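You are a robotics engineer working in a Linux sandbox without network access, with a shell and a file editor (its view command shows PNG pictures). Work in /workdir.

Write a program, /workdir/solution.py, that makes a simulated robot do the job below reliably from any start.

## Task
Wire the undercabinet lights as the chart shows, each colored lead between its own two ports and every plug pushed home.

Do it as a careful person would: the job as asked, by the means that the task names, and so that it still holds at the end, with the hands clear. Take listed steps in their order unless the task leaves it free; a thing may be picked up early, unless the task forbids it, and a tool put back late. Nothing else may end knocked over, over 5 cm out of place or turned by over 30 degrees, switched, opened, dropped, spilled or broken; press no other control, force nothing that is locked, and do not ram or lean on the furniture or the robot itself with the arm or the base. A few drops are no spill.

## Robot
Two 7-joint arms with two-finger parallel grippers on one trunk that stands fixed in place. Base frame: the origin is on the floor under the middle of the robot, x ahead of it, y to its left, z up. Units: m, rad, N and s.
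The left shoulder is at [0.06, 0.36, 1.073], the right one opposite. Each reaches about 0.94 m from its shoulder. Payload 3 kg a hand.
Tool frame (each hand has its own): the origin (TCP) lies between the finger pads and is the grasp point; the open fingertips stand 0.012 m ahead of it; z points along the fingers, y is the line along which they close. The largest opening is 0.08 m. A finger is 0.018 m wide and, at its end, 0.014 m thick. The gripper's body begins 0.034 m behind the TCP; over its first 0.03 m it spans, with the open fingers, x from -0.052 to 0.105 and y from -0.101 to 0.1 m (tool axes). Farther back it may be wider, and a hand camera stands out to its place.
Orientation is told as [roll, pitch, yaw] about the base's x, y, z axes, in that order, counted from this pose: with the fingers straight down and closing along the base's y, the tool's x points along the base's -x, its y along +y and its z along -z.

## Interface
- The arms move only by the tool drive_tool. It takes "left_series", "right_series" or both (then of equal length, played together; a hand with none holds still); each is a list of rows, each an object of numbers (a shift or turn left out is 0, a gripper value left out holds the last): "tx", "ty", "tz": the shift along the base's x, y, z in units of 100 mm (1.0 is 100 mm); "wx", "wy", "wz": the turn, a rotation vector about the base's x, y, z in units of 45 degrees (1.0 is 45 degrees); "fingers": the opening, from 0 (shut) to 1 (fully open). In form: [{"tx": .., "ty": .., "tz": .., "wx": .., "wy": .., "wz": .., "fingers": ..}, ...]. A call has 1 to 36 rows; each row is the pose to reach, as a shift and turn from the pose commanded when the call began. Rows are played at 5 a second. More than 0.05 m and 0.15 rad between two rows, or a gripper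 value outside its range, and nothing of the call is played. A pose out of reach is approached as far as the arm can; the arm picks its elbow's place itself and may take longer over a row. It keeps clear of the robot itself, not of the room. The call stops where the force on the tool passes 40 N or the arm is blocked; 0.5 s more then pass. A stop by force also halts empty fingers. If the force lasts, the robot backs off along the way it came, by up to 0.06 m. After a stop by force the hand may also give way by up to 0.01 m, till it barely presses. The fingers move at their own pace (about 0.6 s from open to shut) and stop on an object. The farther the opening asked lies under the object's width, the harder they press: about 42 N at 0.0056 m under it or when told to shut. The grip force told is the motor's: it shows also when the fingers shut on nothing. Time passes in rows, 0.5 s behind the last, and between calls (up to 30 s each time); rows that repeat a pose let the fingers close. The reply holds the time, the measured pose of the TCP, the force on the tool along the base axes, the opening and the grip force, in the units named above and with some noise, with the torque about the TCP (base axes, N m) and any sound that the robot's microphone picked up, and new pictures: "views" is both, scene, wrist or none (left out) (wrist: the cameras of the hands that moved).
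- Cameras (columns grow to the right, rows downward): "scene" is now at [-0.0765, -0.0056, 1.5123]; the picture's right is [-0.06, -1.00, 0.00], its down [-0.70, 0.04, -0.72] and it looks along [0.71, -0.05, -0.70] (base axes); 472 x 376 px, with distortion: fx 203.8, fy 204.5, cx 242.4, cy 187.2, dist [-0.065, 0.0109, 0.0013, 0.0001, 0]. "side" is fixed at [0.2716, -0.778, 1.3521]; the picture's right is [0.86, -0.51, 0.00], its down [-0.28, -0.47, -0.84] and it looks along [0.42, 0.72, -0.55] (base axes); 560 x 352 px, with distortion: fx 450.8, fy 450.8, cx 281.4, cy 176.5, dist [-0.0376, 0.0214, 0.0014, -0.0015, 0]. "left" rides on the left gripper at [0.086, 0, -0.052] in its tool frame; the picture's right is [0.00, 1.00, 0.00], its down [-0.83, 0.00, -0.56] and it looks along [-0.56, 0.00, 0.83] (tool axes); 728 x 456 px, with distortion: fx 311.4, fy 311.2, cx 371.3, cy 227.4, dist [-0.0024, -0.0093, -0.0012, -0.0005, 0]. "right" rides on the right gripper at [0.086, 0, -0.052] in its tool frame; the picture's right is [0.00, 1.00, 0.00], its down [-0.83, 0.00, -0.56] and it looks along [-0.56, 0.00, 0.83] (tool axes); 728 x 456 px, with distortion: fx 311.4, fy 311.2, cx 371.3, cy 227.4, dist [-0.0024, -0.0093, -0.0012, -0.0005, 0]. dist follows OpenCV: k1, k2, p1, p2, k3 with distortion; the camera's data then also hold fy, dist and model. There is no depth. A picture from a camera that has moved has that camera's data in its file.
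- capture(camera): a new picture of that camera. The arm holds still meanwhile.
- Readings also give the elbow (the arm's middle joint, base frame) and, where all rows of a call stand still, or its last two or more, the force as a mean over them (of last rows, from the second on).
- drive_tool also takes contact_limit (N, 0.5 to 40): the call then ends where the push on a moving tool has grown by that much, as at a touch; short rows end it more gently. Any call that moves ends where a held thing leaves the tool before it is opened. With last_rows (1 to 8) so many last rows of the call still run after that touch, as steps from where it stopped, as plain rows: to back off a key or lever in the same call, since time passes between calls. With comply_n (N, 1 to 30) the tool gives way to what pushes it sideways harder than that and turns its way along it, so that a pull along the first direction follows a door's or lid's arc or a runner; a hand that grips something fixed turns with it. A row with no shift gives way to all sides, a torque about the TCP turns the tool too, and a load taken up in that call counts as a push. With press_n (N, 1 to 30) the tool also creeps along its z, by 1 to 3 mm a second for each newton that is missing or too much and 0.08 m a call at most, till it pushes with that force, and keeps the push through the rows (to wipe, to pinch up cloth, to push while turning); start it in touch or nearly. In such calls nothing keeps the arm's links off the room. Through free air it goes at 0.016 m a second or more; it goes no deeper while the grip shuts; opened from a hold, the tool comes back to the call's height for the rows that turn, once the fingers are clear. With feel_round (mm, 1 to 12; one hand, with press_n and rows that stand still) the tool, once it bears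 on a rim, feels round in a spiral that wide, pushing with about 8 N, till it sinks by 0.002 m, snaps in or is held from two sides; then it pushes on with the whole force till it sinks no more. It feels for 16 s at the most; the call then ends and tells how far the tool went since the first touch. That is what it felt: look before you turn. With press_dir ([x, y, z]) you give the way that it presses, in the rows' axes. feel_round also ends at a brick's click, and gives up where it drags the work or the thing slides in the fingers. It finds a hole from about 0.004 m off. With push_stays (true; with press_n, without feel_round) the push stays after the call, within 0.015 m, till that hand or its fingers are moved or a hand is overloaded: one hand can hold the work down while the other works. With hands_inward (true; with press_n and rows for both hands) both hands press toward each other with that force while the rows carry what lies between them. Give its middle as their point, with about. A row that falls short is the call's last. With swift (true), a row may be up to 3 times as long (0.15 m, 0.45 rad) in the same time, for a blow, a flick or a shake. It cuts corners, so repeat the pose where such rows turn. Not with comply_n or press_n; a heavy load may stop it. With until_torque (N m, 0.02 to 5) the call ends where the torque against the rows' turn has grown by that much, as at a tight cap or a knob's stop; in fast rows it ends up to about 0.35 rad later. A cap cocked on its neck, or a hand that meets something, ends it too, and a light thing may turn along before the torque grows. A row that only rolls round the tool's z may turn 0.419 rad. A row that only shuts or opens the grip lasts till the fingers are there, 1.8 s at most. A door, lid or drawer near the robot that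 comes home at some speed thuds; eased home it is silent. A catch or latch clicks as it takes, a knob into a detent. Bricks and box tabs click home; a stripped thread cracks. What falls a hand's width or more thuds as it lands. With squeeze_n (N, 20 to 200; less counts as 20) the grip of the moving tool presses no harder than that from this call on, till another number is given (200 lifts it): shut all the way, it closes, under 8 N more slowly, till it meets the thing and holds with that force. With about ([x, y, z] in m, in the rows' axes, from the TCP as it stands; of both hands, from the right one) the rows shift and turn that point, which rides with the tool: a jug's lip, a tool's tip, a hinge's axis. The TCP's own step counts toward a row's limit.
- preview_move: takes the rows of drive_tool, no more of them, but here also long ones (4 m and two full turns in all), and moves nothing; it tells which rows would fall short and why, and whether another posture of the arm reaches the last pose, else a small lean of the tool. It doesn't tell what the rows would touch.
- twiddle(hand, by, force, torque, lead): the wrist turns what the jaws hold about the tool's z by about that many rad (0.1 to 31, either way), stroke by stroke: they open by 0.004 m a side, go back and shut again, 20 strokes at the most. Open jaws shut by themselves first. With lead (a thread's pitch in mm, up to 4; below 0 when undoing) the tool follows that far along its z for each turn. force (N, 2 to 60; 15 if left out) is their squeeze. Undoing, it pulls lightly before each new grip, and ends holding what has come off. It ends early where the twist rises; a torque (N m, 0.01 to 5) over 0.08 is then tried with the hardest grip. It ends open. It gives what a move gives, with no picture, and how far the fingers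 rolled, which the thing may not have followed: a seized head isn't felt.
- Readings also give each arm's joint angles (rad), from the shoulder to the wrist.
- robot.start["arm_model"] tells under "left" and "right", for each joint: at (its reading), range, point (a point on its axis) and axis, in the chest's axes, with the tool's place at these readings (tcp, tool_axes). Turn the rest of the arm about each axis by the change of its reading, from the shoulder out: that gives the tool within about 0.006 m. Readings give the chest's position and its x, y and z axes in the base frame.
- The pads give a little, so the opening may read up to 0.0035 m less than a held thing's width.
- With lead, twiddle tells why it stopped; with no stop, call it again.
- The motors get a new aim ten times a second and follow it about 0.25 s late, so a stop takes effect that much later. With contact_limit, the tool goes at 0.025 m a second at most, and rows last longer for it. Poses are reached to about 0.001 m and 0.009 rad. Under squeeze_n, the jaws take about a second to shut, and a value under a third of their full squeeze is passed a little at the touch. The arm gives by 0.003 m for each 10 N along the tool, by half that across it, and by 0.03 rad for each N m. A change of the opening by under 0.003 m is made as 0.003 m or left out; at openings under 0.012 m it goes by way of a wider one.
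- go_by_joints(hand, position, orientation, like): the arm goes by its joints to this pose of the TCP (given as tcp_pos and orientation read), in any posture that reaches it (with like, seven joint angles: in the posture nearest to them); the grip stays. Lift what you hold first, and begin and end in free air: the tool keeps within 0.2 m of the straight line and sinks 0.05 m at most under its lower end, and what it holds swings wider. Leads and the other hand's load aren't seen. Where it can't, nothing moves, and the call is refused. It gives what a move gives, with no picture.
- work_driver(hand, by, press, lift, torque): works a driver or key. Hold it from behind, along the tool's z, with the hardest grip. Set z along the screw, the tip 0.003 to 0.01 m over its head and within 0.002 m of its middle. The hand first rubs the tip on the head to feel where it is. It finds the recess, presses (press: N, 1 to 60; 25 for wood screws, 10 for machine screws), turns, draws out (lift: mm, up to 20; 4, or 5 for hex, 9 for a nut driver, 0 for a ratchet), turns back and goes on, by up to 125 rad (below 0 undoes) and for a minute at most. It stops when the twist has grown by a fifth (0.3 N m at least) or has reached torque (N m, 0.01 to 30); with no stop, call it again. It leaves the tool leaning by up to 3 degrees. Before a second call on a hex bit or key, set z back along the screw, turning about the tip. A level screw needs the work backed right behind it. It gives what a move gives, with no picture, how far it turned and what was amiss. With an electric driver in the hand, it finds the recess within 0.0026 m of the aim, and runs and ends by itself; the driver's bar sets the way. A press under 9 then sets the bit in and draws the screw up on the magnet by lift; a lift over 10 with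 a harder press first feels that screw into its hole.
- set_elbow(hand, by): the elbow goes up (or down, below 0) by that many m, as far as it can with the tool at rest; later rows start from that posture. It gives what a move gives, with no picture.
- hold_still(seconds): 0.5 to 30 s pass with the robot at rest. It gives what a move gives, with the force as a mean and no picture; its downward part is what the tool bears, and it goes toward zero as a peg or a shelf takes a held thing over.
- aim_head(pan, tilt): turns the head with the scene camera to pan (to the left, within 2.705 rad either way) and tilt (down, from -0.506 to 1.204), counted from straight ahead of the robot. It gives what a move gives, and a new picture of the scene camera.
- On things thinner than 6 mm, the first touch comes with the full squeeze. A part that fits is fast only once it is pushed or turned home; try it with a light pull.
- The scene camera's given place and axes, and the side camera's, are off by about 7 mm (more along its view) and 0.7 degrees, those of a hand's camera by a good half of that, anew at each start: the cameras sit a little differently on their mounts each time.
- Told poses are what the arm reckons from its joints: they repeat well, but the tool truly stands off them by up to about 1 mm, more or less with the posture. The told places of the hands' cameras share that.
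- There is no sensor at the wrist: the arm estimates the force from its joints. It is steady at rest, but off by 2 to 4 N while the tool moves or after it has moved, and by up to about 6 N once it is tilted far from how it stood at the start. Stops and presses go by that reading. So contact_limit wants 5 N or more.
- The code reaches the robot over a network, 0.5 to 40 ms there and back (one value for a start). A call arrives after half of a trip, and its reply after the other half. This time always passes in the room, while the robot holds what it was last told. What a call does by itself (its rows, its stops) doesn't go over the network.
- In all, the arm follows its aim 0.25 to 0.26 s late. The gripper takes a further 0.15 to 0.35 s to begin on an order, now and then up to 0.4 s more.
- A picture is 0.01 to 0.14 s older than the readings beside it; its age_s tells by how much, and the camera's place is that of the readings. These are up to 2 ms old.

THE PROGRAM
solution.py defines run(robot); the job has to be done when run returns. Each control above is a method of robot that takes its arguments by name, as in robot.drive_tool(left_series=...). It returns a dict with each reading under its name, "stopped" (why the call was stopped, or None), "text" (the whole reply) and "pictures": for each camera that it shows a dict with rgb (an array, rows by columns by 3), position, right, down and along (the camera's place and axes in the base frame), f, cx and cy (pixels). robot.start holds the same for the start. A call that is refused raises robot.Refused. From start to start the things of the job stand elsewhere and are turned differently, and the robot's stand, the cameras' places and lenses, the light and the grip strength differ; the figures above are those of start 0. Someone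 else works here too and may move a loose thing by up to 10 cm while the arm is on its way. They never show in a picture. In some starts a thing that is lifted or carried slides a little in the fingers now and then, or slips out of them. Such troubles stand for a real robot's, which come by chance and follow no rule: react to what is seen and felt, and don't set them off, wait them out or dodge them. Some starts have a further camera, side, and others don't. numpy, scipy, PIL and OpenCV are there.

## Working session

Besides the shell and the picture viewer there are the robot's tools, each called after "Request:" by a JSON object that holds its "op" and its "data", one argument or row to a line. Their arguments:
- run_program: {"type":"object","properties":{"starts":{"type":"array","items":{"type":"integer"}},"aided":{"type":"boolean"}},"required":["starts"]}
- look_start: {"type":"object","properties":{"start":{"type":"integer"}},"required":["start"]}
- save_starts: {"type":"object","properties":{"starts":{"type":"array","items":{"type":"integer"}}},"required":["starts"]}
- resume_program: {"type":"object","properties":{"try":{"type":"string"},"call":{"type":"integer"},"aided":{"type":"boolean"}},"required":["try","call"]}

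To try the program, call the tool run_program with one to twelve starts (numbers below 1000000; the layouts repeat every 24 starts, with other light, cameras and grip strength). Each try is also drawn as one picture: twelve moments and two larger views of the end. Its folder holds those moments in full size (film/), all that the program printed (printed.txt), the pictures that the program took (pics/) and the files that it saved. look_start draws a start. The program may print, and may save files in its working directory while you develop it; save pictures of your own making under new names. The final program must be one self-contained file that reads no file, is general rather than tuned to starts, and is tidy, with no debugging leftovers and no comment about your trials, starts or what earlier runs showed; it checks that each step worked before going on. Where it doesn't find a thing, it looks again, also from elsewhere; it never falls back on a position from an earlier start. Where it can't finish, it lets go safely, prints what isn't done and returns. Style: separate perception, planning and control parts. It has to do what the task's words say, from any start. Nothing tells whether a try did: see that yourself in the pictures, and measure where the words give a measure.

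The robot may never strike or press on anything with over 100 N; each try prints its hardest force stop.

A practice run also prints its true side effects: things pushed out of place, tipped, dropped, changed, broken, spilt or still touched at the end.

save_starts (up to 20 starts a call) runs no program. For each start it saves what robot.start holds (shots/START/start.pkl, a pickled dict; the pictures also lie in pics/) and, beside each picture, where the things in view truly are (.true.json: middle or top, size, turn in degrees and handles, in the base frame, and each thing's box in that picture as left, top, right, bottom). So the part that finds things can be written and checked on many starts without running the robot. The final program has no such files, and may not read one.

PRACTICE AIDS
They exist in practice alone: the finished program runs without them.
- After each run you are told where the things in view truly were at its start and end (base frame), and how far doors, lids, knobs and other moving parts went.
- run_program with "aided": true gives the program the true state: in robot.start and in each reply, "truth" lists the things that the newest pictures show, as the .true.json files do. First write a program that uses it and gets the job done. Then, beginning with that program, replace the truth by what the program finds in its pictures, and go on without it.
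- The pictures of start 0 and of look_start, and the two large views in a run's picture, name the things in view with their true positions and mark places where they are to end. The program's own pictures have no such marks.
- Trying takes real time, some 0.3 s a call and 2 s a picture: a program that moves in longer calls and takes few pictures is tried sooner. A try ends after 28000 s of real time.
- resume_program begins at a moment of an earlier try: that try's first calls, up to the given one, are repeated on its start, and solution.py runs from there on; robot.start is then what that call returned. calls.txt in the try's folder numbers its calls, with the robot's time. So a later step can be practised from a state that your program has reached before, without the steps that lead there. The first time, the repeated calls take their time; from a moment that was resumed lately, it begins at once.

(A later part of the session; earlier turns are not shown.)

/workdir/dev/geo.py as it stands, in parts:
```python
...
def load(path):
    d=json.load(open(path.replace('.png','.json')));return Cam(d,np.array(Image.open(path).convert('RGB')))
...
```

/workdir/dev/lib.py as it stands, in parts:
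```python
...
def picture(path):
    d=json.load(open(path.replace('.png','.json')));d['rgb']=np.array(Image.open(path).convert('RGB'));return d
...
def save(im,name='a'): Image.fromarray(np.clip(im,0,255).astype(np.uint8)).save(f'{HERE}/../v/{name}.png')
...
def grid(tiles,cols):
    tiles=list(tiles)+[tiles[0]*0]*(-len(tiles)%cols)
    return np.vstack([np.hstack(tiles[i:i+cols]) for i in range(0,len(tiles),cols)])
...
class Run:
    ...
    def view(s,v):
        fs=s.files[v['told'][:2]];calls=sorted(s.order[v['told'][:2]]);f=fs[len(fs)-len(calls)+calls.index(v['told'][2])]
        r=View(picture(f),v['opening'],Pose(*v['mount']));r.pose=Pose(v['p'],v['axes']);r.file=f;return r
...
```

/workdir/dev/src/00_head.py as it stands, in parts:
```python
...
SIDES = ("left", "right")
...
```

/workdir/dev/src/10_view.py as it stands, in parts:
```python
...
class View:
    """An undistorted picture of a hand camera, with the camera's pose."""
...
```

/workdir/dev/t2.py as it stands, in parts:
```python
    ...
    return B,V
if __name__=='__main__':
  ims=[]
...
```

View /workdir/v/a.png

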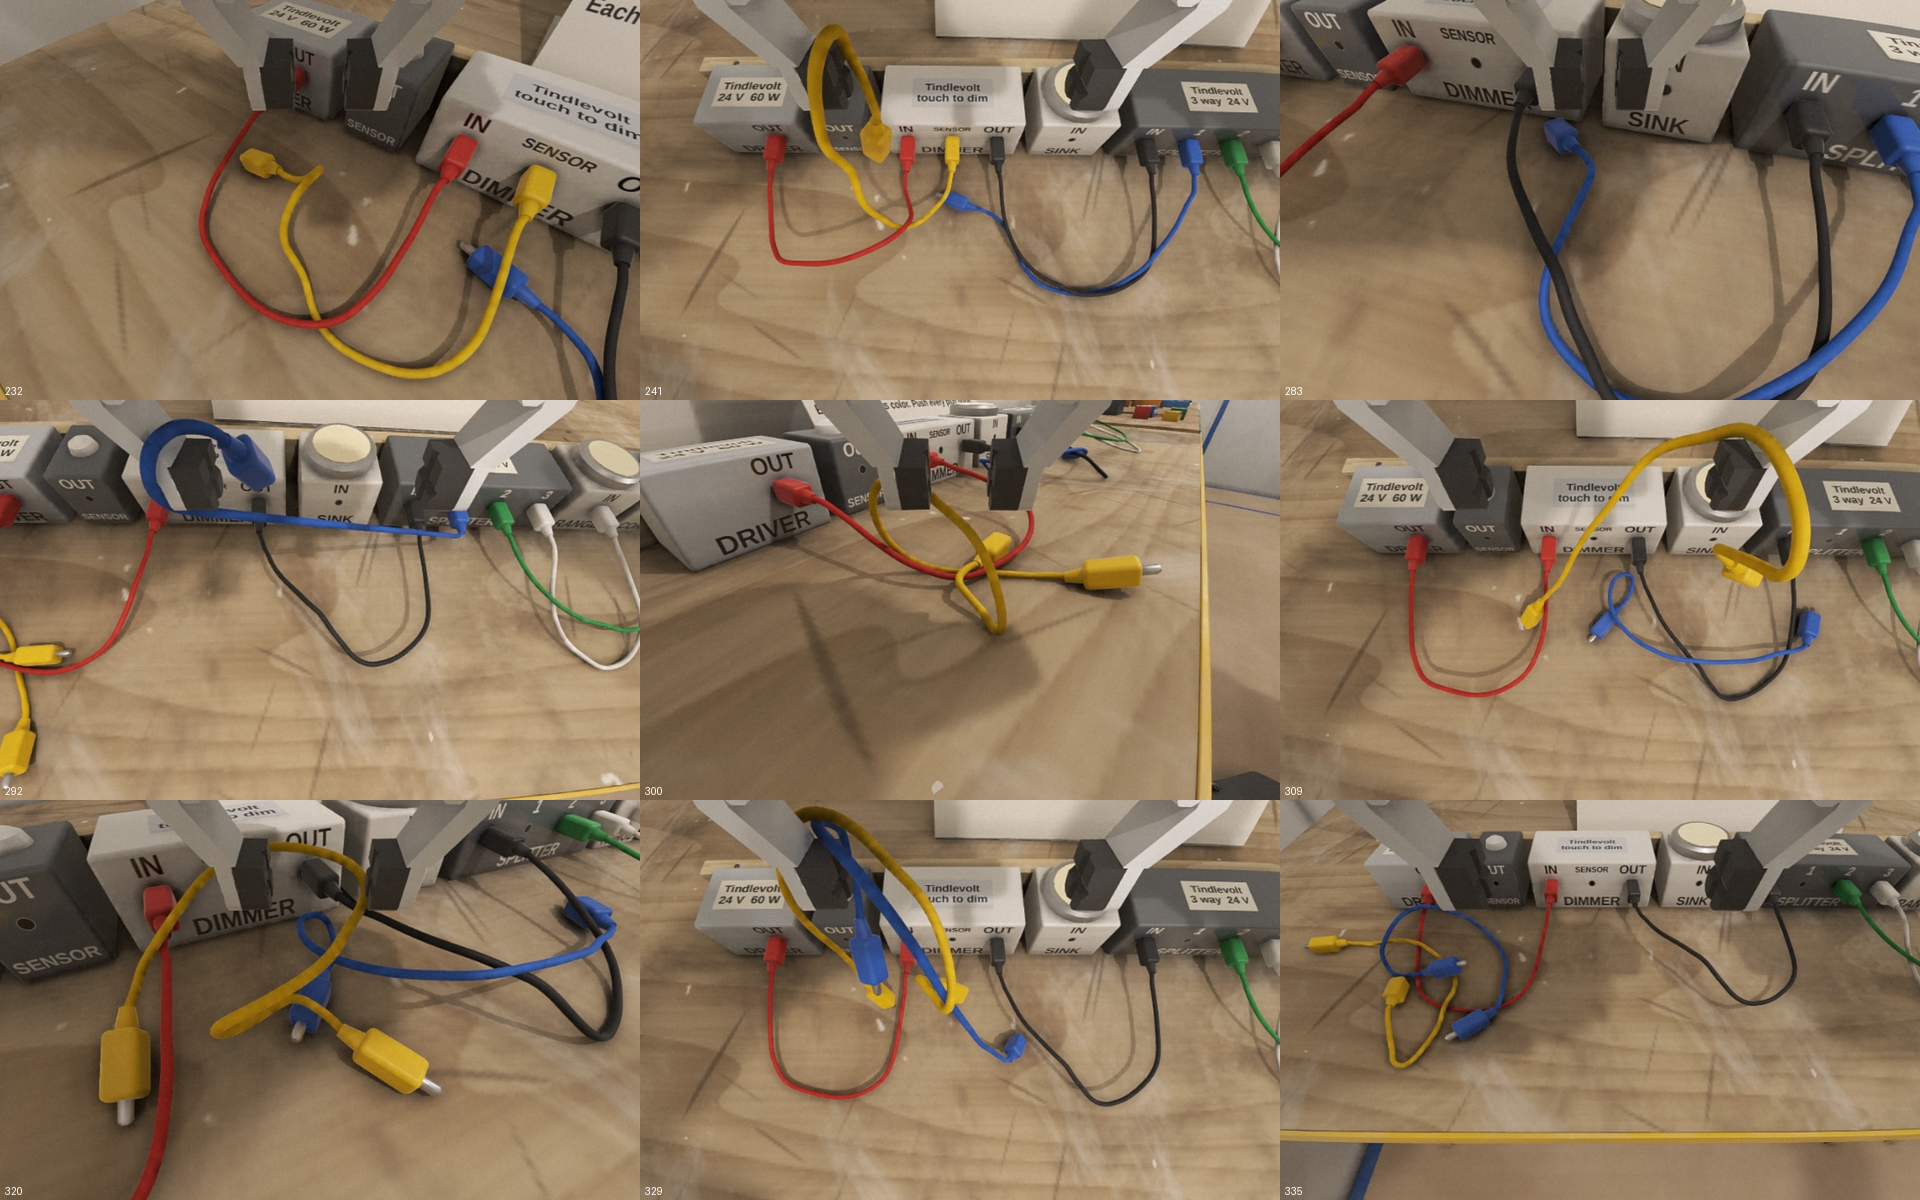

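```bash
cd /workdir/dev; cat src/10_view.py; ls ../runs | tail -40 | tr '\n' ' '; cat mkresume.py; cat resume.py | head -40
```

```text
# --------------------------------------------------------------------------------------
# Perception: pictures and the cameras' mounts
# --------------------------------------------------------------------------------------


def sample(image, pixels):
    """Bilinear samples of an image at pixel places of any shape; zero outside it."""
    flat = np.asarray(pixels, np.float32).reshape(-1, 2)
    padded = np.zeros(((len(flat) // 1024 + 1) * 1024, 2), np.float32)
    padded[:len(flat)] = flat
    values = cv2.remap(image, padded.reshape(-1, 1024, 2), None, cv2.INTER_LINEAR)
    tail = image.shape[2:]
    return values.reshape((-1,) + tail)[:len(flat)].reshape(pixels.shape[:-1] + tail)


def told_camera_pose(picture):
    u, _, vt = np.linalg.svd(np.array([picture[k] for k in ("right", "down", "along")]).T)
    return Pose(np.array(picture["position"], float), u @ vt)


class View:
    """An undistorted picture of a hand camera, with the camera's pose."""

    CAMERA_IN_TOOL = Pose(np.array([0.086, 0.0, -0.052]),
                          np.array([[0.0, -0.828, -0.561], [1.0, 0.0, 0.0], [0.0, -0.561, 0.828]]))

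    def __init__(self, picture, opening, mount=SAME_PLACE, base=SAME_PLACE):
        """The mount corrects the told pose; base is the robot's base in the working frame."""
        self.matrix = np.array([[picture["f"], 0.0, picture["cx"]],
                                [0.0, picture.get("fy", picture["f"]), picture["cy"]],
                                [0.0, 0.0, 1.0]])
        self.rgb = cv2.undistort(np.ascontiguousarray(picture["rgb"]), self.matrix,
                                 np.array(picture.get("dist", np.zeros(5)), float))
        self.opening = opening
        self.mount = mount
        self.pose = base @ told_camera_pose(picture) @ mount

    def project(self, points, pose=None):
        pose = pose or self.pose
        local = (np.asarray(points) - pose.p) @ pose.axes
        depth = np.maximum(local[..., 2:], 1e-4)
        return local[..., :2] / depth * self.matrix.diagonal()[:2] + self.matrix[:2, 2]

    def local_rays(self, pixels):
        flat = (np.asarray(pixels, float) - self.matrix[:2, 2]) / self.matrix.diagonal()[:2]
        return unit(np.concatenate([flat, np.ones(flat.shape[:-1] + (1,))], -1))

    def rays(self, pixels):
        return self.local_rays(pixels) @ self.pose.axes.T

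    def pixels_per_metre(self, point):
        return self.matrix[0, 0] / max((point - self.pose.p) @ self.pose.axes[:, 2], 1e-3)

    def flatten(self, image, origin, step_right, step_down, size):
        """The image as it lies on a plane; size is (columns, rows)."""
        grid = np.stack([step_right, step_down, np.asarray(origin) - self.pose.p], 1)
        return cv2.warpPerspective(image, self.matrix @ self.pose.axes.T @ grid, size,
                                   flags=cv2.INTER_LINEAR | cv2.WARP_INVERSE_MAP)

    @cached_property
    def clear(self):
        """One where the picture is not hidden by the hand's own fingers."""
        mask = np.zeros(self.rgb.shape[:2], np.float32)
        mask[3:-3, 3:-3] = 1.0
        camera = self.CAMERA_IN_TOOL @ self.mount
        inner = self.opening / 2 - 0.001
        for sign, (low, high) in itertools.product((-1, 1), ((0, 1), (1, 2))):
            levels = ((0.0135, 0.0, 0.017), (-0.007, 0.0, 0.017), (-0.036, 0.009, 0.034))
            corners = [(x, sign * (inner + y), z) for z, *ys in (levels[low], levels[high])
                       for y in ys for x in (-0.011, 0.011)]
            outline = cv2.convexHull(self.project(corners, camera).round().astype(np.int32))
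            cv2.fillConvexPoly(mask, outline, 0.0)
        return mask

    @cached_property
    def detail(self):
        logs = np.log(self.rgb.astype(np.float32) + 12.0)
        return cv2.GaussianBlur(logs, (0, 0), 0.8) - cv2.GaussianBlur(logs, (0, 0), 3.0)

    @cached_property
    def evidence(self):
        return colour_evidence(self)


def matched_features(views):
    """Rows for what two views have in common: both views' numbers and a ray of each."""
    sift = cv2.SIFT_create(1500, contrastThreshold=0.012, enable_precise_upscale=True)
    rays, codes = [], []
    for view in views:
        mask = cv2.erode(view.clear, np.ones((25, 25))).astype(np.uint8)
        points, described = sift.detectAndCompute(cv2.cvtColor(view.rgb, cv2.COLOR_RGB2GRAY), mask)
        rays.append(view.local_rays(np.reshape([point.pt for point in points], (-1, 2))))
        codes.append(described)
    rows = [np.r_[i, j, rays[i][best.queryIdx], rays[j][best.trainIdx]]
            for i, j in itertools.combinations(range(len(views)), 2) if min(len(rays[i]), len(rays[j])) > 1
            for best, second in cv2.BFMatcher().knnMatch(codes[i], codes[j], k=2)
            if best.distance < 0.75 * second.distance]
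    return np.reshape(rows, (-1, 8))


def tracked_patches(views, origin, step_right, step_down, size):
    """Rows like those of matched_features, but finer, for a plane that is roughly known."""
    grid = (origin, step_right, step_down, size)
    flats, masks = [], []
    for view in views:
        grey = np.log(view.flatten(view.rgb, *grid).mean(2, dtype=np.float32) + 12.0)
        detail = cv2.GaussianBlur(grey, (0, 0), 1.2) - cv2.GaussianBlur(grey, (0, 0), 6.0)
        flats.append((128 + 127 * np.tanh(detail / 0.1)).astype(np.uint8))
        masks.append(cv2.erode(view.flatten(view.clear, *grid), np.ones((31, 31))) > 0.99)

    def track(start, end, spots):
        return cv2.calcOpticalFlowPyrLK(flats[start], flats[end], spots, None, winSize=(21, 21), maxLevel=2)[0]

    def rays(view, spots):
        return unit((origin + spots @ np.array([step_right, step_down]) - view.pose.p) @ view.pose.axes)

    rows = [np.zeros((0, 8))]
    for i, j in itertools.combinations(range(len(views)), 2):
        here = cv2.goodFeaturesToTrack(flats[i], 80, 0.05, 12, mask=np.uint8(masks[i] & masks[j]), blockSize=9)
        if here is not None:
            there = track(i, j, here)
            good = ((np.linalg.norm(track(j, i, there) - here, axis=-1) < 0.5)
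                    & (np.linalg.norm(there - here, axis=-1) < 14.0))
            numbers = np.tile([i, j], (good.sum(), 1))
            rows.append(np.c_[numbers, rays(views[i], here[good]), rays(views[j], there[good])])
    return np.vstack(rows)


def meet(poses, rows):
    """Where each pair of rays meets, by what angle they miss, and which pairs are usable."""
    axes, places = np.array([pose.axes for pose in poses]), np.array([pose.p for pose in poses])
    first, second = rows[:, :2].astype(int).T
    a = np.einsum("nij,nj->ni", axes[first], rows[:, 2:5])
    b = np.einsum("nij,nj->ni", axes[second], rows[:, 5:8])
    baseline = places[second] - places[first]
    normal = np.cross(a, b)
    square = (normal ** 2).sum(1) + 1e-12
    s = (np.cross(baseline, b) * normal).sum(1) / square
    t = (np.cross(baseline, a) * normal).sum(1) / square
    gap = (baseline * normal).sum(1) / np.sqrt(square)
    usable = (np.minimum(s, t) > 0.05) & (np.maximum(s, t) < 0.7) & (square > 0.01)
    return places[first] + a * s[:, None], gap / (np.hypot(s, t) + 1e-9), usable


def densest(values, reach, share=1.0):
    """Which values lie in the most crowded interval that reaches this far each way.

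    With a share under 1, the lowest interval that has this share of that crowd is taken instead.
    """
    ordered = np.sort(values)
    counts = np.searchsorted(ordered, ordered + 2 * reach) - np.arange(len(ordered))
    return abs(values - ordered[np.argmax(counts >= share * counts.max())] - reach) <= reach


def on_bench_top(points, usable):
    """The numbers of the points in the most crowded level near the bench top."""
    near = np.flatnonzero(usable & (abs(points[:, 2]) < 0.012) & (points[:, 0] < -0.01))
    if len(near) < 30:
        raise Trouble("too little of the bench top was seen")
    return near[densest(points[near, 2], 0.0012)]


def calibrate_mount(views, rows, tolerances, top_known=False):
    """The camera's offset from the views' poses that makes the rays meet, and where they meet.

    If the height of the bench top is known, the rays to the top must also meet on it.
    """

    def offset(x):
        return Pose(x[3:], Rotation.from_rotvec(x[:3]).as_matrix())

    def misses(x):
        points, angles, usable = meet([view.pose @ offset(x) for view in views], rows)
        return points, angles * views[0].matrix[0, 0], usable

    def residuals(x, keep, level):
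        points, pixels, _ = misses(x)
        return np.r_[pixels[keep], points[level, 2] / 0.001, x / spread]

    x = np.zeros(6)
    spread = np.repeat([0.02, 0.01], 3)
    for tolerance in tolerances:
        points, pixels, usable = misses(x)
        keep = usable & (abs(pixels) < tolerance)
        level = on_bench_top(points, keep) if top_known else []
        x = least_squares(residuals, x, args=(keep, level), loss="soft_l1", f_scale=tolerance / 6, x_scale=spread).x
    points, pixels, usable = misses(x)
    keep = usable & (abs(pixels) < 1.2)
    if keep.sum() < max(100, 0.4 * usable.sum()):
        raise Trouble("the views of a hand camera do not agree")
    return offset(x), points[keep]


025_start6008 025_start6009 025_start6010 025_start6011 026_start6012 026_start6013 026_start6014 026_start6015 026_start6016 026_start6017 026_start6018 026_start6019 026_start6020 026_start6021 026_start6022 026_start6023 027_start6015 028_start6015 029_start6015 029_start7008 029_start7010 029_start7013 029_start7017 029_start7018 029_start7020 029_start7021 029_start7028 029_start7031 030_start8016 030_start8017 030_start8018 030_start8019 030_start8020 030_start8021 030_start8022 030_start8023 030_start8024 030_start8025 030_start8026 030_start8027 from lib import *
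# mkresume.py run:survey ... -> resume.py (appended to the dev build)
D=[]
for a in sys.argv[1:]:
    name,k=a.split(':');R=Run(name.replace('_','_start'));e=R.of('survey')[int(k)][1];s=R.of('setup')[0][1]
    D.append(dict(t=e['t'],ports=s['ports'].tolist(),chart=list(s['chart']),arms={k:[x.tolist() for x in v] for k,v in s['arms'].items()},filled=sorted(e['filled'])))
    print(a,'call',e['call'],'t',e['t'],[l.strip()[:60] for l in open(R.dir+'/calls.txt') if l.split() and l.split()[0].rstrip(':.')==str(e['call'])])
open('resume.py','w').write('_D=%r\n'%D+'''
_d=[None]
def _pc(j):
    d=_d[0]=min(_D,key=lambda d:abs(d['t']-j.arms.robot.start['time_s']));_log('RESUME',d['t'],j.arms.robot.start['time_s'])
    for a in j.arms:
        v=list(map(np.array,d['arms'][a.side]));a.mount=Pose(*v[:2]);a.bench=Pose(*v[2:])
    return np.array(d['ports']),d['chart']
Setup.__init__=lambda j,arms:setattr(j,'arms',arms)
Setup.ports_and_chart=_pc;_wrap(Setup,'ports_and_chart',_a_ports)
_wrap(Wiring,'__init__',lambda r,t,j,*a:j.filled.update(_d[0]['filled']))
MOST_ERRANDS=12
''')
_D=[{'t': 463.4, 'ports': [[0.0, 0.330499999999903, 0.03450000000000002], [0.0, 0.2604999999999107, 0.03450000000000002], [0.0, 0.1949999999999179, 0.03450000000000002], [0.0, 0.14999999999992286, 0.03450000000000002], [0.0, 0.10499999999992782, 0.03450000000000002], [0.0, 0.026499999999936463, 0.03450000000000002], [0.0, -0.04900000000005522, 0.03450000000000002], [0.0, -0.09400000000005027, 0.03450000000000002], [0.0, -0.1390000000000453, 0.03450000000000002], [0.0, -0.1835000000000404, 0.03450000000000002], [0.0, -0.2590000000000321, 0.03450000000000002], [0.0, -0.35000000000002207, 0.03450000000000002]], 'chart': ['red', 'yellow', 'red', 'yellow', 'black', 'blue', 'black', 'blue', 'green', 'white', 'white',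 'green'], 'arms': {'left': [[-0.004820840954991858, 0.006230028946208633, 0.00021533130168138696], [[0.9999743285325441, -0.0020041814367993166, 0.006879355540718994], [0.002039587804445932, 0.9999846915861379, -0.005143605249665821], [-0.0068689415105376685, 0.0051575042554343475, 0.9999631082156881]], [0.8009049766191931, 0.04444313215535551, 0.7399], [[0.999996045374616, 0.0028123362403785915, 0.0], [-0.0028123362403785915, 0.999996045374616, 0.0], [0.0, 0.0, 0.9999999999999998]]], 'right': [[-0.0003647264005342257, -0.001375224613492621, -0.002789659389249941], [[0.9999825233162043, 0.005098530586972135, 0.00299299983473711], [-0.005099632679854312, 0.9999869317329633, 0.0003607073949802294], [-0.002991121643729774, -0.00037596429077916833, 0.9999954559107578]], [0.7986533289886477, 0.04593977702298856, 0.7407], [[0.9999948439336971, -0.0032112468015690556, 0.0], [0.003211246801569055, 0.999994843933697, 0.0], [0.0, 0.0, 0.9999999999999998]]]}, 'filled': [0, 1, 2, 3, 4, 5, 6, 7, 9, 10, 11]}]

_d=[None]
def _pc(j):
    d=_d[0]=min(_D,key=lambda d:abs(d['t']-j.arms.robot.start['time_s']));_log('RESUME',d['t'],j.arms.robot.start['time_s'])
    for a in j.arms:
        v=list(map(np.array,d['arms'][a.side]));a.mount=Pose(*v[:2]);a.bench=Pose(*v[2:])
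    return np.array(d['ports']),d['chart']
Setup.__init__=lambda j,arms:setattr(j,'arms',arms)
Setup.ports_and_chart=_pc;_wrap(Setup,'ports_and_chart',_a_ports)
_wrap(Wiring,'__init__',lambda r,t,j,*a:j.filled.update(_d[0]['filled']))
MOST_ERRANDS=12
```

```bash
cd /workdir/dev; sed -n '/^def has_moved/,$p' src/35_plugs.py
```

```text
def has_moved(view, plug):
    """Whether a new view shows that the plug or its cord is no longer where it was seen."""
    points = np.vstack([plug.pose.apply(BODY_POINTS), plug.cord])
    near = cv2.dilate(view.evidence[plug.colour], np.ones((9, 9)))
    values = sample(near, view.project(points[np.linalg.norm(points - view.pose.p, axis=1) < 0.25]))
    return (values < -0.6).sum() > 8 + (values > 0.0).sum()


def cross_edge_contrast(view, places, axes):
    """How well the picture shows the three cross edges of a plug, for each of these poses."""
    logs = np.log(cv2.GaussianBlur(view.rgb.astype(np.float32), (0, 0), 0.8) + 12.0)
    steps = cv2.Sobel(logs, -1, 0, 1, ksize=1)
    across, beside_cord = np.linspace(-1.0, 1.0, 8), np.r_[np.linspace(-1.0, -0.75, 4), np.linspace(0.75, 1.0, 4)]
    edges = np.array([[(x, y, z) for y in ys] for x, ys, z in ((PLUG_FRONT, 0.0047 * across, PLUG_HALF),
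                                                               (PLUG_REAR, 0.0057 * across, PLUG_HALF),
                                                               (PLUG_REAR, 0.0063 * beside_cord, -PLUG_HALF))])
    points = np.einsum("...ij,ekj->...eki", axes, 0.96 * edges) + places[:, None, None]
    contrast = np.linalg.norm(np.median(sample(steps, view.project(points)), axis=2), axis=-1)
    return np.tanh(contrast / 0.18) @ (2.0, 1.0, 1.0)


def pin_height_error(view, expected):
    """How much higher than expected the pin of a held plug is."""
    lifts, rises = (a.ravel() for a in np.meshgrid(np.linspace(-0.008, 0.008, 65), np.linspace(-0.42, 0.42, 25)))
    contrast = cross_edge_contrast(view, expected.apply(lifts[:, None] * UP), expected.axes @ frame(0.0, rises))
    best = (contrast - 100.0 * abs(lifts) - 2.9 * abs(rises)).argmax()
    return lifts[best] + PIN_TIP * np.sin(rises[best])


def standing_out(views, ports):
    """For each port: how much farther out than most of the others its plug stands."""
    trials, gaps = np.arange(-0.004, 0.0125, 0.00025), []
    for mouth in ports:
        places = home_pose(mouth).p - np.outer(trials, (1.0, 0.0, 0.0))
        contrast = sum(cross_edge_contrast(view, places, np.eye(3)) / np.linalg.norm(mouth - view.pose.p) ** 4
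                       for view in views if sample(view.clear, view.project(mouth + PLUG_HALF * UP)) > 0.5)
        gaps.append(trials[np.argmax(contrast)])
    return gaps - np.median(gaps)


class Patch:
    """How some points look in a round of views, kept to tell later whether they have moved."""

    SHIFTS = np.array(list(itertools.product(np.arange(-0.005, 0.002, 0.0002), np.linspace(-0.002, 0.002, 9), [0.0])))

    def __init__(self, views, points):
        self.points = points
        self.details = [sample(view.detail, view.project(points)) for view in views]
        self.seen = [sample(view.clear, view.project(points)) for view in views]

    def retreat(self, views):
        """How far the patch seems to have moved away from the devices in a new round of the same views."""
        mismatch = 1e-3 * abs(self.SHIFTS[:, 0])
        for view, detail, seen in zip(views, self.details, self.seen):
            weights = seen * sample(view.clear, view.project(self.points))
            changes = sample(view.detail, view.project(self.points + self.SHIFTS[:, None])) - detail
            nearness = np.linalg.norm(self.points[0] - view.pose.p) ** -3
            mismatch += nearness * np.tanh((changes ** 2).sum(-1) / 0.05) @ weights
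        return -self.SHIFTS[mismatch.argmin(), 0]


class Seat:
    """How a plug and the device's front above it looked when the plug had just gone home."""

    def __init__(self, views, mouth):
        across = np.linspace(-1.0, 1.0, 13)
        top = [(x, 0.006 * y, PLUG_HALF) for x in np.arange(PLUG_REAR, PLUG_FRONT - 0.001, 0.001) for y in across]
        sleeve = [(x, 0.005 * y, 0.003) for x in np.arange(SLEEVE_END, PLUG_REAR, 0.001) for y in across]
        front = [(0.0, 0.014 * y, z) for z in np.arange(0.012, 0.032, 0.001) for y in across]
        self.plug = Patch(views, home_pose(mouth).apply(top + sleeve))
        self.front = Patch(views, mouth + front)

    def has_shifted(self, views):
        """Whether a new round of the same views shows that tugs on the cord have moved the plug."""
        return abs(self.plug.retreat(views) - self.front.retreat(views)) > 0.0007
```

```bash
cd /workdir/dev; cat > t80.py <<'E'
from lib import *
from multiprocessing import Pool
def group(run,side):
    fs=sorted(glob.glob(f'{run}/pics/*_{side}.json'));fs=[f for f in fs if 'true' not in f]
    D=[json.load(open(f)) for f in fs];P=np.array([d['position']+d['along'] for d in D])
    near=np.linalg.norm(P[:,None]-P,axis=-1)<0.004
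    cands=[i for i in range(len(P)) if near[i].sum()>=8]
    first=cands[0]
    # all pictures that were meant for the same lookout
    return [(fs[j][:-5]+'.png',bool(near[first,j])) for j in range(first,len(P)) if near[first,j]]
def change(view,bare):
    logs=[cv2.GaussianBlur(np.log(v.rgb.astype(np.float32)+20.0),(0,0),2.0) for v in (view,bare)]
    d=logs[0]-logs[1]
    fingers=np.float32(view.clear<0.5);fingers[:4]=fingers[-4:]=0;fingers[:,:4]=fingers[:,-4:]=0
    zone=cv2.dilate(fingers,np.ones((25,41),np.uint8))>0
    d=d-np.median(d[zone],0)
    m=np.linalg.norm(d,axis=-1)
    m=cv2.erode(m,np.ones((7,7),np.uint8))*zone
    return m,zone
def job(a):
    run,side=a;G=group(run,side);bare=View(picture(G[0][0]),0.08);out=[]
    for f,_ in G[1:]:
        m,zone=change(View(picture(f),0.08),bare)
        out.append((int((m>0.35).sum()),int((m>0.2).sum()),f))
    return out
if __name__=='__main__':
    A=[(r,s) for r in sorted(glob.glob('../runs/029*')+glob.glob('../runs/030*')) for s in SIDES]
    with Pool(4) as p: O=sorted([x for o in p.map(job,A) for x in o],reverse=True)
    print(len(O))
    for o in O[:24]: print(o)
    T=[]
    for a,b,f in O[:20]:
        im=np.array(Image.open(f).convert('RGB'))[200:456,114:634][::-1,::-1].copy();im=cv2.resize(im,None,fx=0.75,fy=0.75)
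        cv2.putText(im,f'{f[17:21]} {f[-13:-4]} {a} {b}',(3,185),0,0.5,(255,255,255),1);T.append(im)
    save(grid(T,4))
E
python t80.py
```

```text
multiprocessing.pool.RemoteTraceback: 
"""
Traceback (most recent call last):
  File "/workdir/dev/t80.py", line 21, in job
    run,side=a;G=group(run,side);bare=View(picture(G[0][0]),0.08);out=[]
                 ~~~~~^^^^^^^^^^
  File "/workdir/dev/t80.py", line 8, in group
    first=cands[0]
          ~~~~~^^^
IndexError: list index out of range
"""

The above exception was the direct cause of the following exception:

Traceback (most recent call last):
  File "/workdir/dev/t80.py", line 28, in <module>
    with Pool(4) as p: O=sorted([x for o in p.map(job,A) for x in o],reverse=True)
                                            ~~~~~^^^^^^^
IndexError: list index out of range
```

View /workdir/v/a.png

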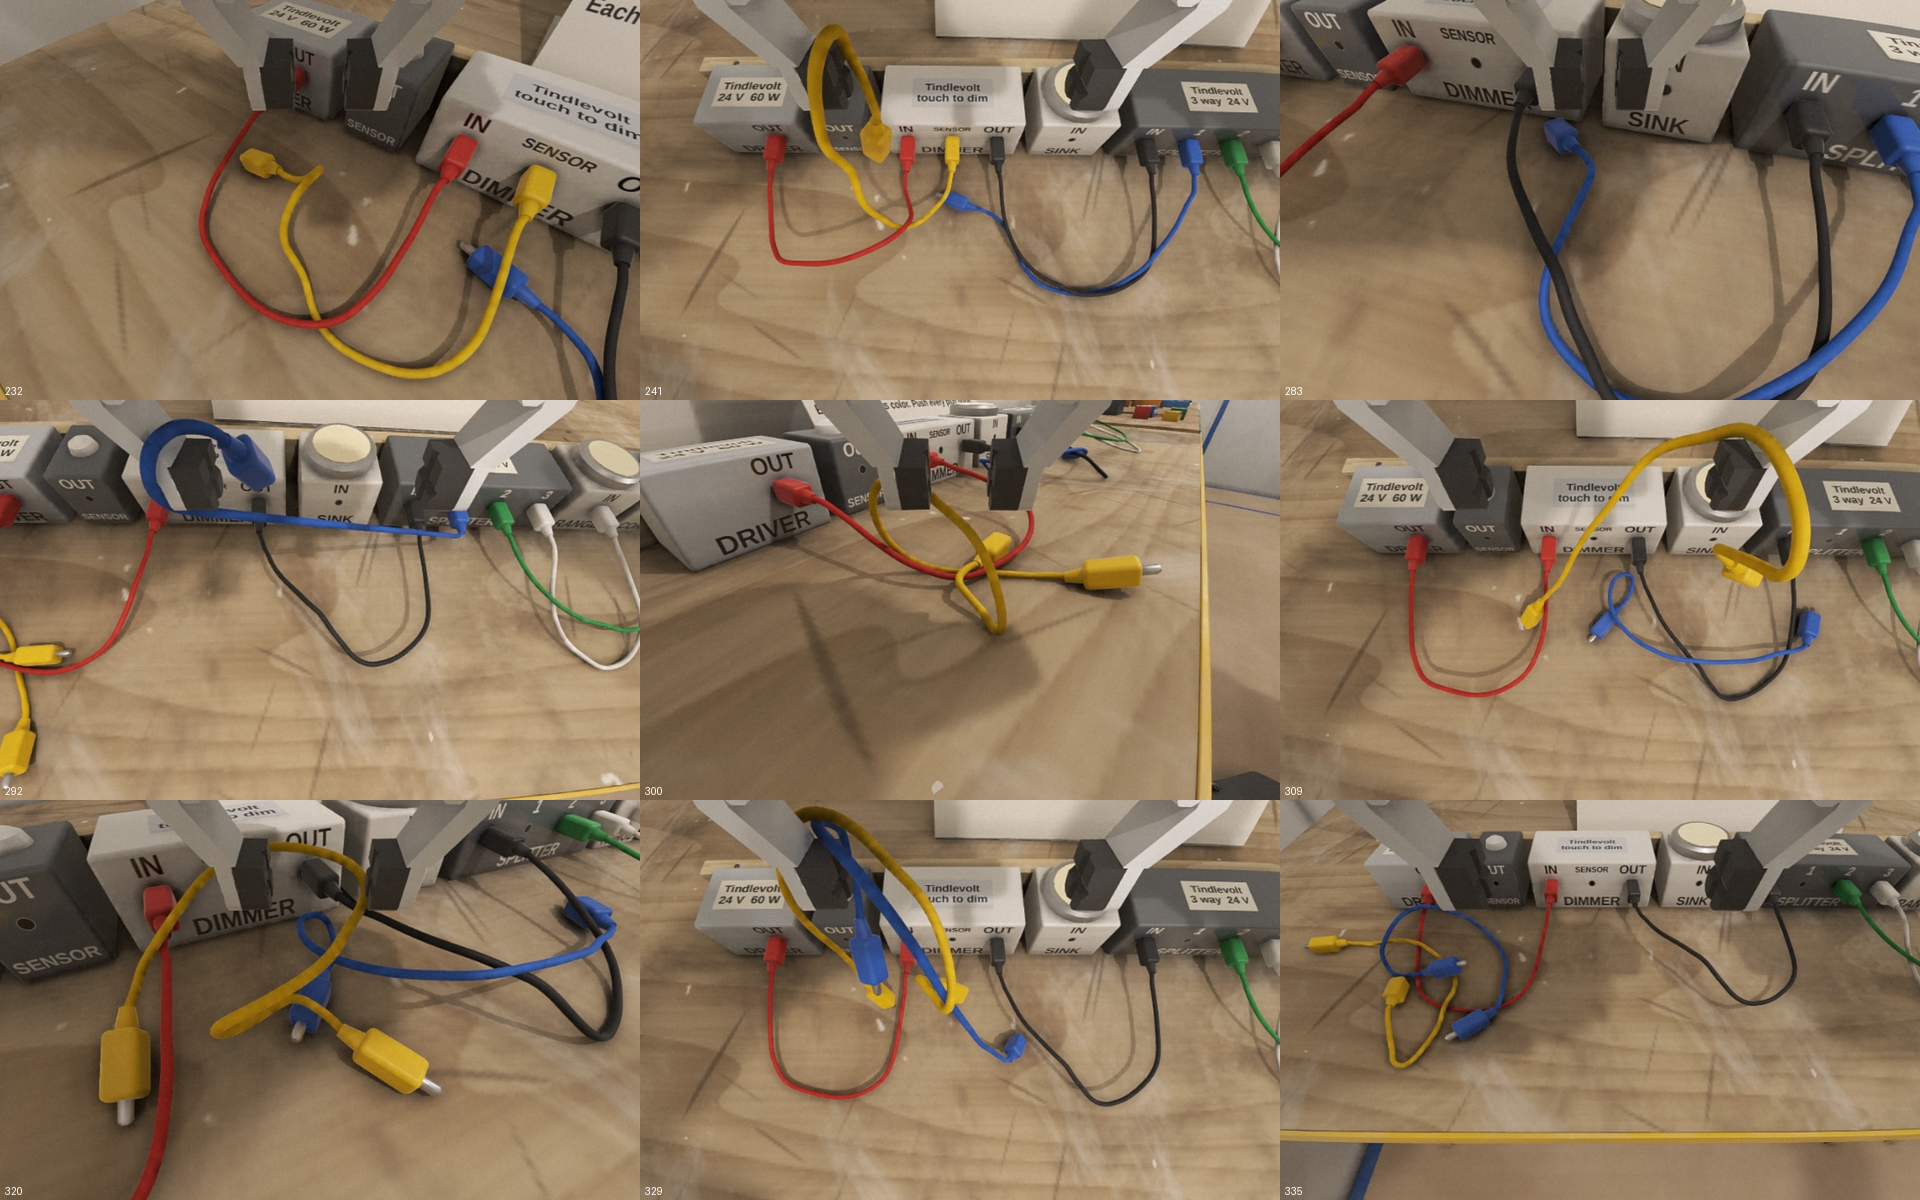

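```bash
cd /workdir/dev; for r in ../runs/029* ../runs/030*; do echo -n "${r:8}:$(ls $r/pics 2>/dev/null| wc -l) "; done; echo; python - <<'E'
import json,glob,numpy as np
for f in sorted(glob.glob('../runs/030_start8026/pics/*_left.json'))[8:30]:
    d=json.load(open(f));print(f[-13:],d['position'],d['along'])
E
```

```text
029_start6015:230 029_start7008:252 029_start7010:270 029_start7013:240 029_start7017:230 029_start7018:292 029_start7020:240 029_start7021:354 029_start7028:210 029_start7031:240 030_start8016:270 030_start8017:230 030_start8018:250 030_start8019:240 030_start8020:220 030_start8021:674 030_start8022:230 030_start8023:240 030_start8024:250 030_start8025:230 030_start8026:312 030_start8027:220 
026_left.json [0.6192, 0.0407, 0.985] [0.9637, 0.0043, -0.2669]
027_left.json [0.6493, 0.1911, 1.0237] [0.3299, 0.0065, -0.944]
029_left.json [0.5429, 0.2814, 0.9834] [0.5628, -0.0005, -0.8266]
044_left.json [0.6483, 0.1915, 1.0227] [0.3295, 0.0, -0.9441]
046_left.json [0.5425, 0.2813, 0.983] [0.5614, 0.0, -0.8276]
061_left.json [0.6485, 0.1911, 1.0234] [0.3273, 0.0016, -0.9449]
063_left.json [0.5422, 0.2819, 0.9827] [0.5617, -0.0017, -0.8274]
078_left.json [0.6481, 0.191, 1.0235] [0.3264, -0.002, -0.9453]
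079_left.json [0.5418, 0.2814, 0.983] [0.5614, -0.0009, -0.8276]
094_left.json [0.6482, 0.1912, 1.0234] [0.3265, -0.0039, -0.9451]
095_left.json [0.5422, 0.282, 0.9833] [0.5591, -0.0044, -0.8291]
097_left.json [0.6384, 0.1969, 0.8475] [0.6858, 0.2184, -0.6943]
104_left.json [0.6468, 0.3728, 0.8158] [0.7254, 0.0003, -0.6883]
109_left.json [0.6488, 0.1907, 1.0232] [0.3324, 0.0041, -0.9431]
111_left.json [0.5431, 0.2804, 0.9838] [0.5592, 0.0037, -0.8291]
113_left.json [0.6072, 0.4374, 0.848] [0.5645, -0.4492, -0.6925]
124_left.json [0.6487, 0.1913, 1.0235] [0.331, 0.0026, -0.9437]
125_left.json [0.543, 0.2808, 0.983] [0.5617, 0.0024, -0.8274]
128_left.json [0.6393, 0.1956, 0.8237] [0.8487, -0.0506, -0.5265]
133_left.json [0.6398, 0.2372, 0.7974] [0.853, 0.0065, -0.5218]
139_left.json [0.6491, 0.1906, 1.0232] [0.3264, 0.0013, -0.9452]
140_left.json [0.5426, 0.2815, 0.9828] [0.5633, -0.0026, -0.8262]
```

```bash
cd /workdir/dev; sed -i 's/<0.004$/<0.025/' t80.py; python t80.py
```

```text
794
(5869, 9881, '../runs/030_start8022/pics/223_right.png')
(5748, 9380, '../runs/030_start8022/pics/209_right.png')
(5739, 8608, '../runs/030_start8022/pics/181_right.png')
(5619, 9138, '../runs/030_start8016/pics/290_right.png')
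(5382, 9095, '../runs/030_start8016/pics/300_right.png')
(5337, 8203, '../runs/030_start8022/pics/251_right.png')
(5312, 8825, '../runs/030_start8022/pics/237_right.png')
(5062, 8882, '../runs/030_start8026/pics/329_left.png')
(5035, 8978, '../runs/030_start8016/pics/275_right.png')
(5028, 8570, '../runs/030_start8016/pics/263_right.png')
(4854, 8545, '../runs/030_start8016/pics/250_right.png')
(4487, 7528, '../runs/030_start8022/pics/194_right.png')
(3773, 8059, '../runs/030_start8026/pics/241_left.png')
(3301, 7312, '../runs/030_start8026/pics/309_left.png')
(2948, 7700, '../runs/030_start8017/pics/180_right.png')
(2860, 5876, '../runs/030_start8022/pics/167_right.png')
(2759, 7443, '../runs/030_start8017/pics/234_right.png')
(2723, 7681, '../runs/030_start8017/pics/194_right.png')
(2616, 7429, '../runs/030_start8017/pics/208_right.png')
(2555, 4611, '../runs/030_start8016/pics/300_left.png')
(2510, 7510, '../runs/030_start8017/pics/222_right.png')
(2484, 7318, '../runs/030_start8017/pics/248_right.png')
(2483, 4258, '../runs/030_start8016/pics/290_left.png')
(2174, 3536, '../runs/030_start8017/pics/248_left.png')
```

View /workdir/v/a.png

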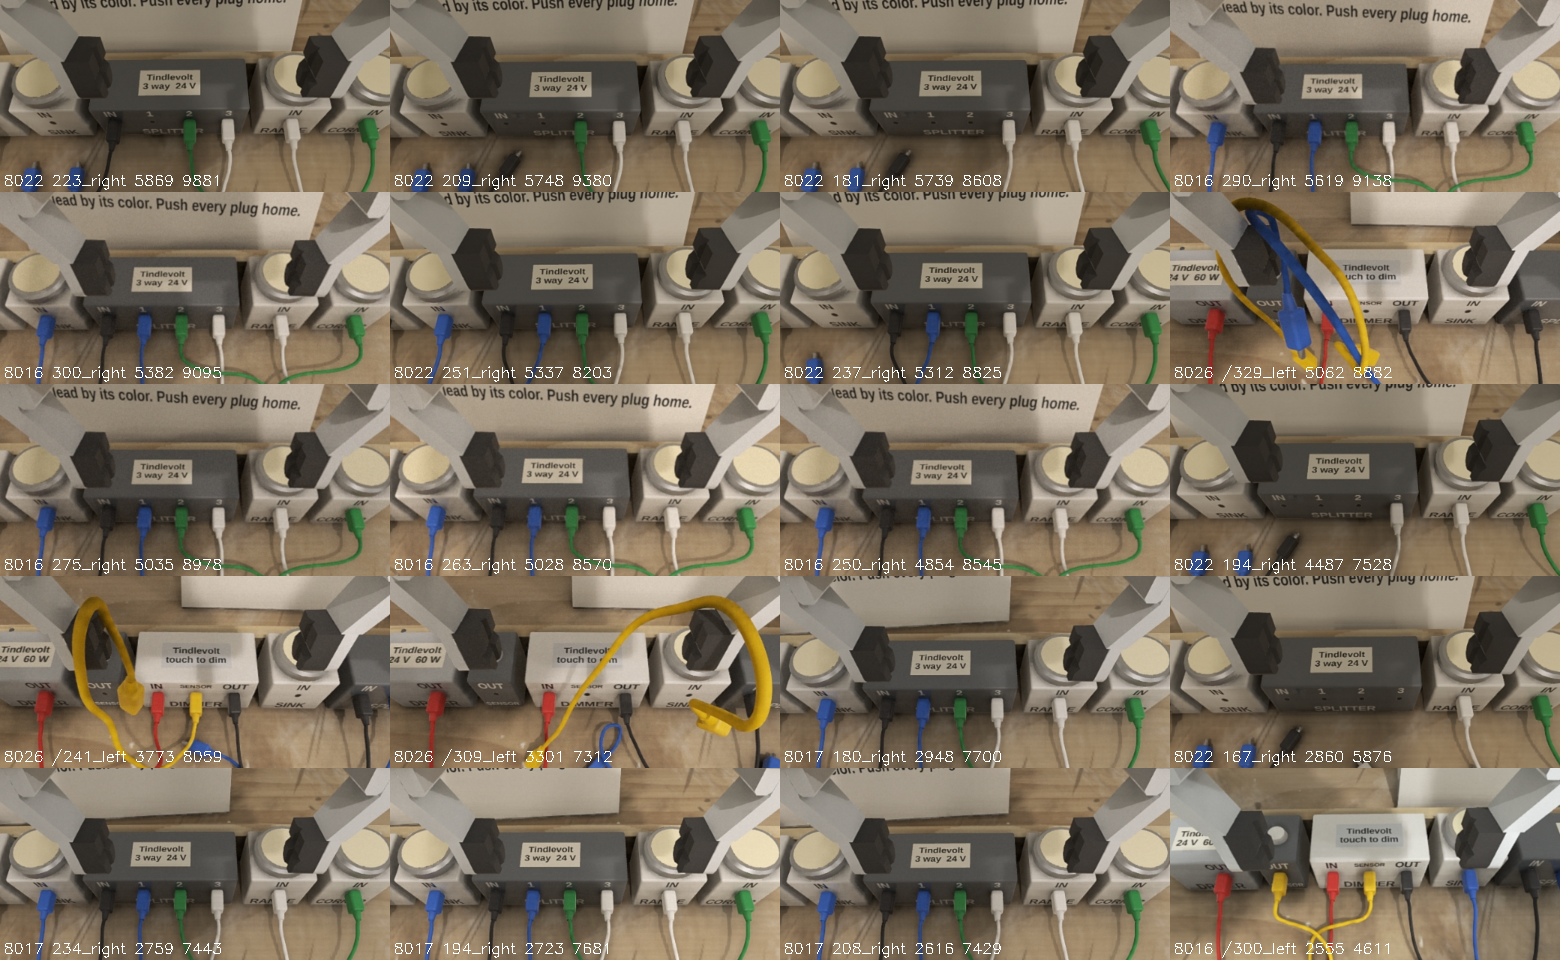

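```bash
cd /workdir/dev; sed -n '1,/^def read_chart/p' src/30_colour.py | head -110; cat > t81.py <<'E'
from t80 import *
def disc(n): return cv2.getStructuringElement(cv2.MORPH_ELLIPSE,(n,n))
def change2(view,bare):
    logs=[cv2.GaussianBlur(np.log(v.rgb.astype(np.float32)+20.0),(0,0),1.0) for v in (view,bare)]
    lo,hi=cv2.erode(logs[1],disc(9)),cv2.dilate(logs[1],disc(9))
    d=logs[0]-np.clip(logs[0],lo,hi)
    r=np.maximum(cv2.morphologyEx(d,cv2.MORPH_TOPHAT,disc(29)),cv2.morphologyEx(d,cv2.MORPH_BLACKHAT,disc(29)))
    r=np.minimum(r,abs(d)).max(-1)
    fingers=np.float32(view.clear<0.5);fingers[:4]=fingers[-4:]=0;fingers[:,:4]=fingers[:,-4:]=0
    zone=cv2.dilate(fingers,np.ones((1,41),np.uint8))>0
    return cv2.erode(r,disc(5))*zone,zone
def recolour(v,kind):
    h=cv2.cvtColor(v.rgb,cv2.COLOR_RGB2HSV).astype(int);m=(h[...,1]>170)&(h[...,2]>60)
    m=cv2.dilate(np.uint8(m),disc(3))>0
    g=cv2.GaussianBlur(h[...,2].astype(np.float32),(0,0),1)[...,None]
    v.rgb=np.where(m[...,None],g*(np.array([0.25,0.23,0.22]) if kind=='k' else np.array([1.0,0.94,0.86])),v.rgb).clip(0,255).astype(np.uint8);return v
def job(a):
    run,side=a;G=group(run,side);bare=View(picture(G[0][0]),0.08);out=[]
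    for f,_ in G[1:]:
        m,zone=change2(View(picture(f),0.08),bare)
        out.append((int((m>0.4).sum()),int((m>0.25).sum()),f))
    return out
if __name__=='__main__':
    P='../runs/030_start8026/pics/%03d_left.png';bare=View(picture(P%27),0.08)
    for n in (241,309,329):
        for k in 'kw':
            m,_=change2(recolour(View(picture(P%n),0.08),k),bare);print(n,k,(m>0.4).sum(),(m>0.25).sum())
    A=[(r,s) for r in sorted(glob.glob('../runs/029*')+glob.glob('../runs/030*')) for s in SIDES]
    with Pool(4) as p: O=sorted([x for o in p.map(job,A) for x in o],reverse=True)
    T=[]
    for a,b,f in O[:16]:
        im=np.array(Image.open(f).convert('RGB'))[200:456,114:634][::-1,::-1].copy();im=cv2.resize(im,None,fx=0.75,fy=0.75)
        cv2.putText(im,f'{f[17:21]} {f[-13:-4]} {a} {b}',(3,185),0,0.5,(255,255,255),1);T.append(im)
    save(grid(T,4))
E
python t81.py
```

```text
# --------------------------------------------------------------------------------------
# Perception: the leads
# --------------------------------------------------------------------------------------


def bench_behind(view):
    """Where the picture has the free bench top, in front of the devices, for a background."""
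    height, width = view.clear.shape
    rays = view.rays(np.stack(np.meshgrid(np.arange(0, width, 2), np.arange(0, height, 2)), -1))
    x, y, _ = np.moveaxis(view.pose.p + rays * view.pose.p[2] / np.maximum(-rays[..., 2:], 1e-3), 2, 0)
    inside = (x > -BENCH_DEPTH) & (x < -0.001) & (abs(y) < BENCH_HALF_WIDTH)
    return cv2.resize(inside.astype(np.float32), (width, height)) * view.clear


def against_wood(view, bench):
    """The picture's logarithm less that of the wood around each place."""
    logs = np.log(cv2.GaussianBlur(view.rgb.astype(np.float32), (0, 0), 0.6) + 8.0)
    small, on_bench = logs[::4, ::4], bench[::4, ::4] >= 0.5 * bench.max()
    wood = np.median(small[on_bench], 0)
    coded = np.clip(128.5 + 150 * (small - wood) * on_bench[..., None], 0, 255).astype(np.uint8)
    window = int(0.007 * view.matrix[0, 0] / view.pose.p[2]) * 2 + 1
    local = (cv2.medianBlur(coded, window).astype(np.float32) - 128) / 150
    return logs - wood - 0.7 * cv2.resize(cv2.blur(local, (3, 3)), bench.shape[::-1])


def colour_evidence(view):
    """For each lead colour a picture: 1 where it shows, -1 where not, 0 where that is open."""
    bench = bench_behind(view)
    red, green, blue = np.moveaxis(against_wood(view, bench), 2, 0)
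    light = (red + green + blue) / 3
    shown = {"red": ramp(red - green, 0.15, 0.6) * ramp(green - blue - (red - green), 0.3, -0.1),
             "yellow": ramp(green - blue, 0.25, 0.75) * ramp(red - green, 0.55, 0.3),
             "green": ramp(green - red, 0.15, 0.55) * ramp(green - blue, -0.2, 0.0),
             "blue": ramp(blue - green, 0.25, 0.6) * ramp(green - red, 0.1, 0.25)}
    hued = np.max(list(shown.values()), 0)
    greyness = cv2.GaussianBlur(blue - red - 0.13 * light, (0, 0), 0.6)
    shown["black"] = (ramp(-light, 0.2, 0.55) * ramp(greyness - 0.08 * light, 0.09, 0.23)
                      * ramp(cv2.dilate(hued, np.ones((3, 3))), 0.7, 0.3))
    others = np.maximum(hued, shown["black"])
    shown["white"] = (ramp(greyness + 0.12 * np.maximum(light, 0.0), 0.1, 0.22) * ramp(light, -0.45, -0.2)
                      * ramp(cv2.dilate(others, np.ones((5, 5))), 0.7, 0.3))
    anything = np.maximum(others, shown["white"] * bench)
    return {colour: ((2 * value - 1 + 0.8 * np.maximum(anything - value, 0.0))
                     * (bench if colour in ("black", "white") else view.clear)).astype(np.float32)
            for colour, value in shown.items()}


241 k 910 1729
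241 w 938 1579
309 k 2394 2790
309 w 237 584
329 k 2146 2862
329 w 960 1550
```

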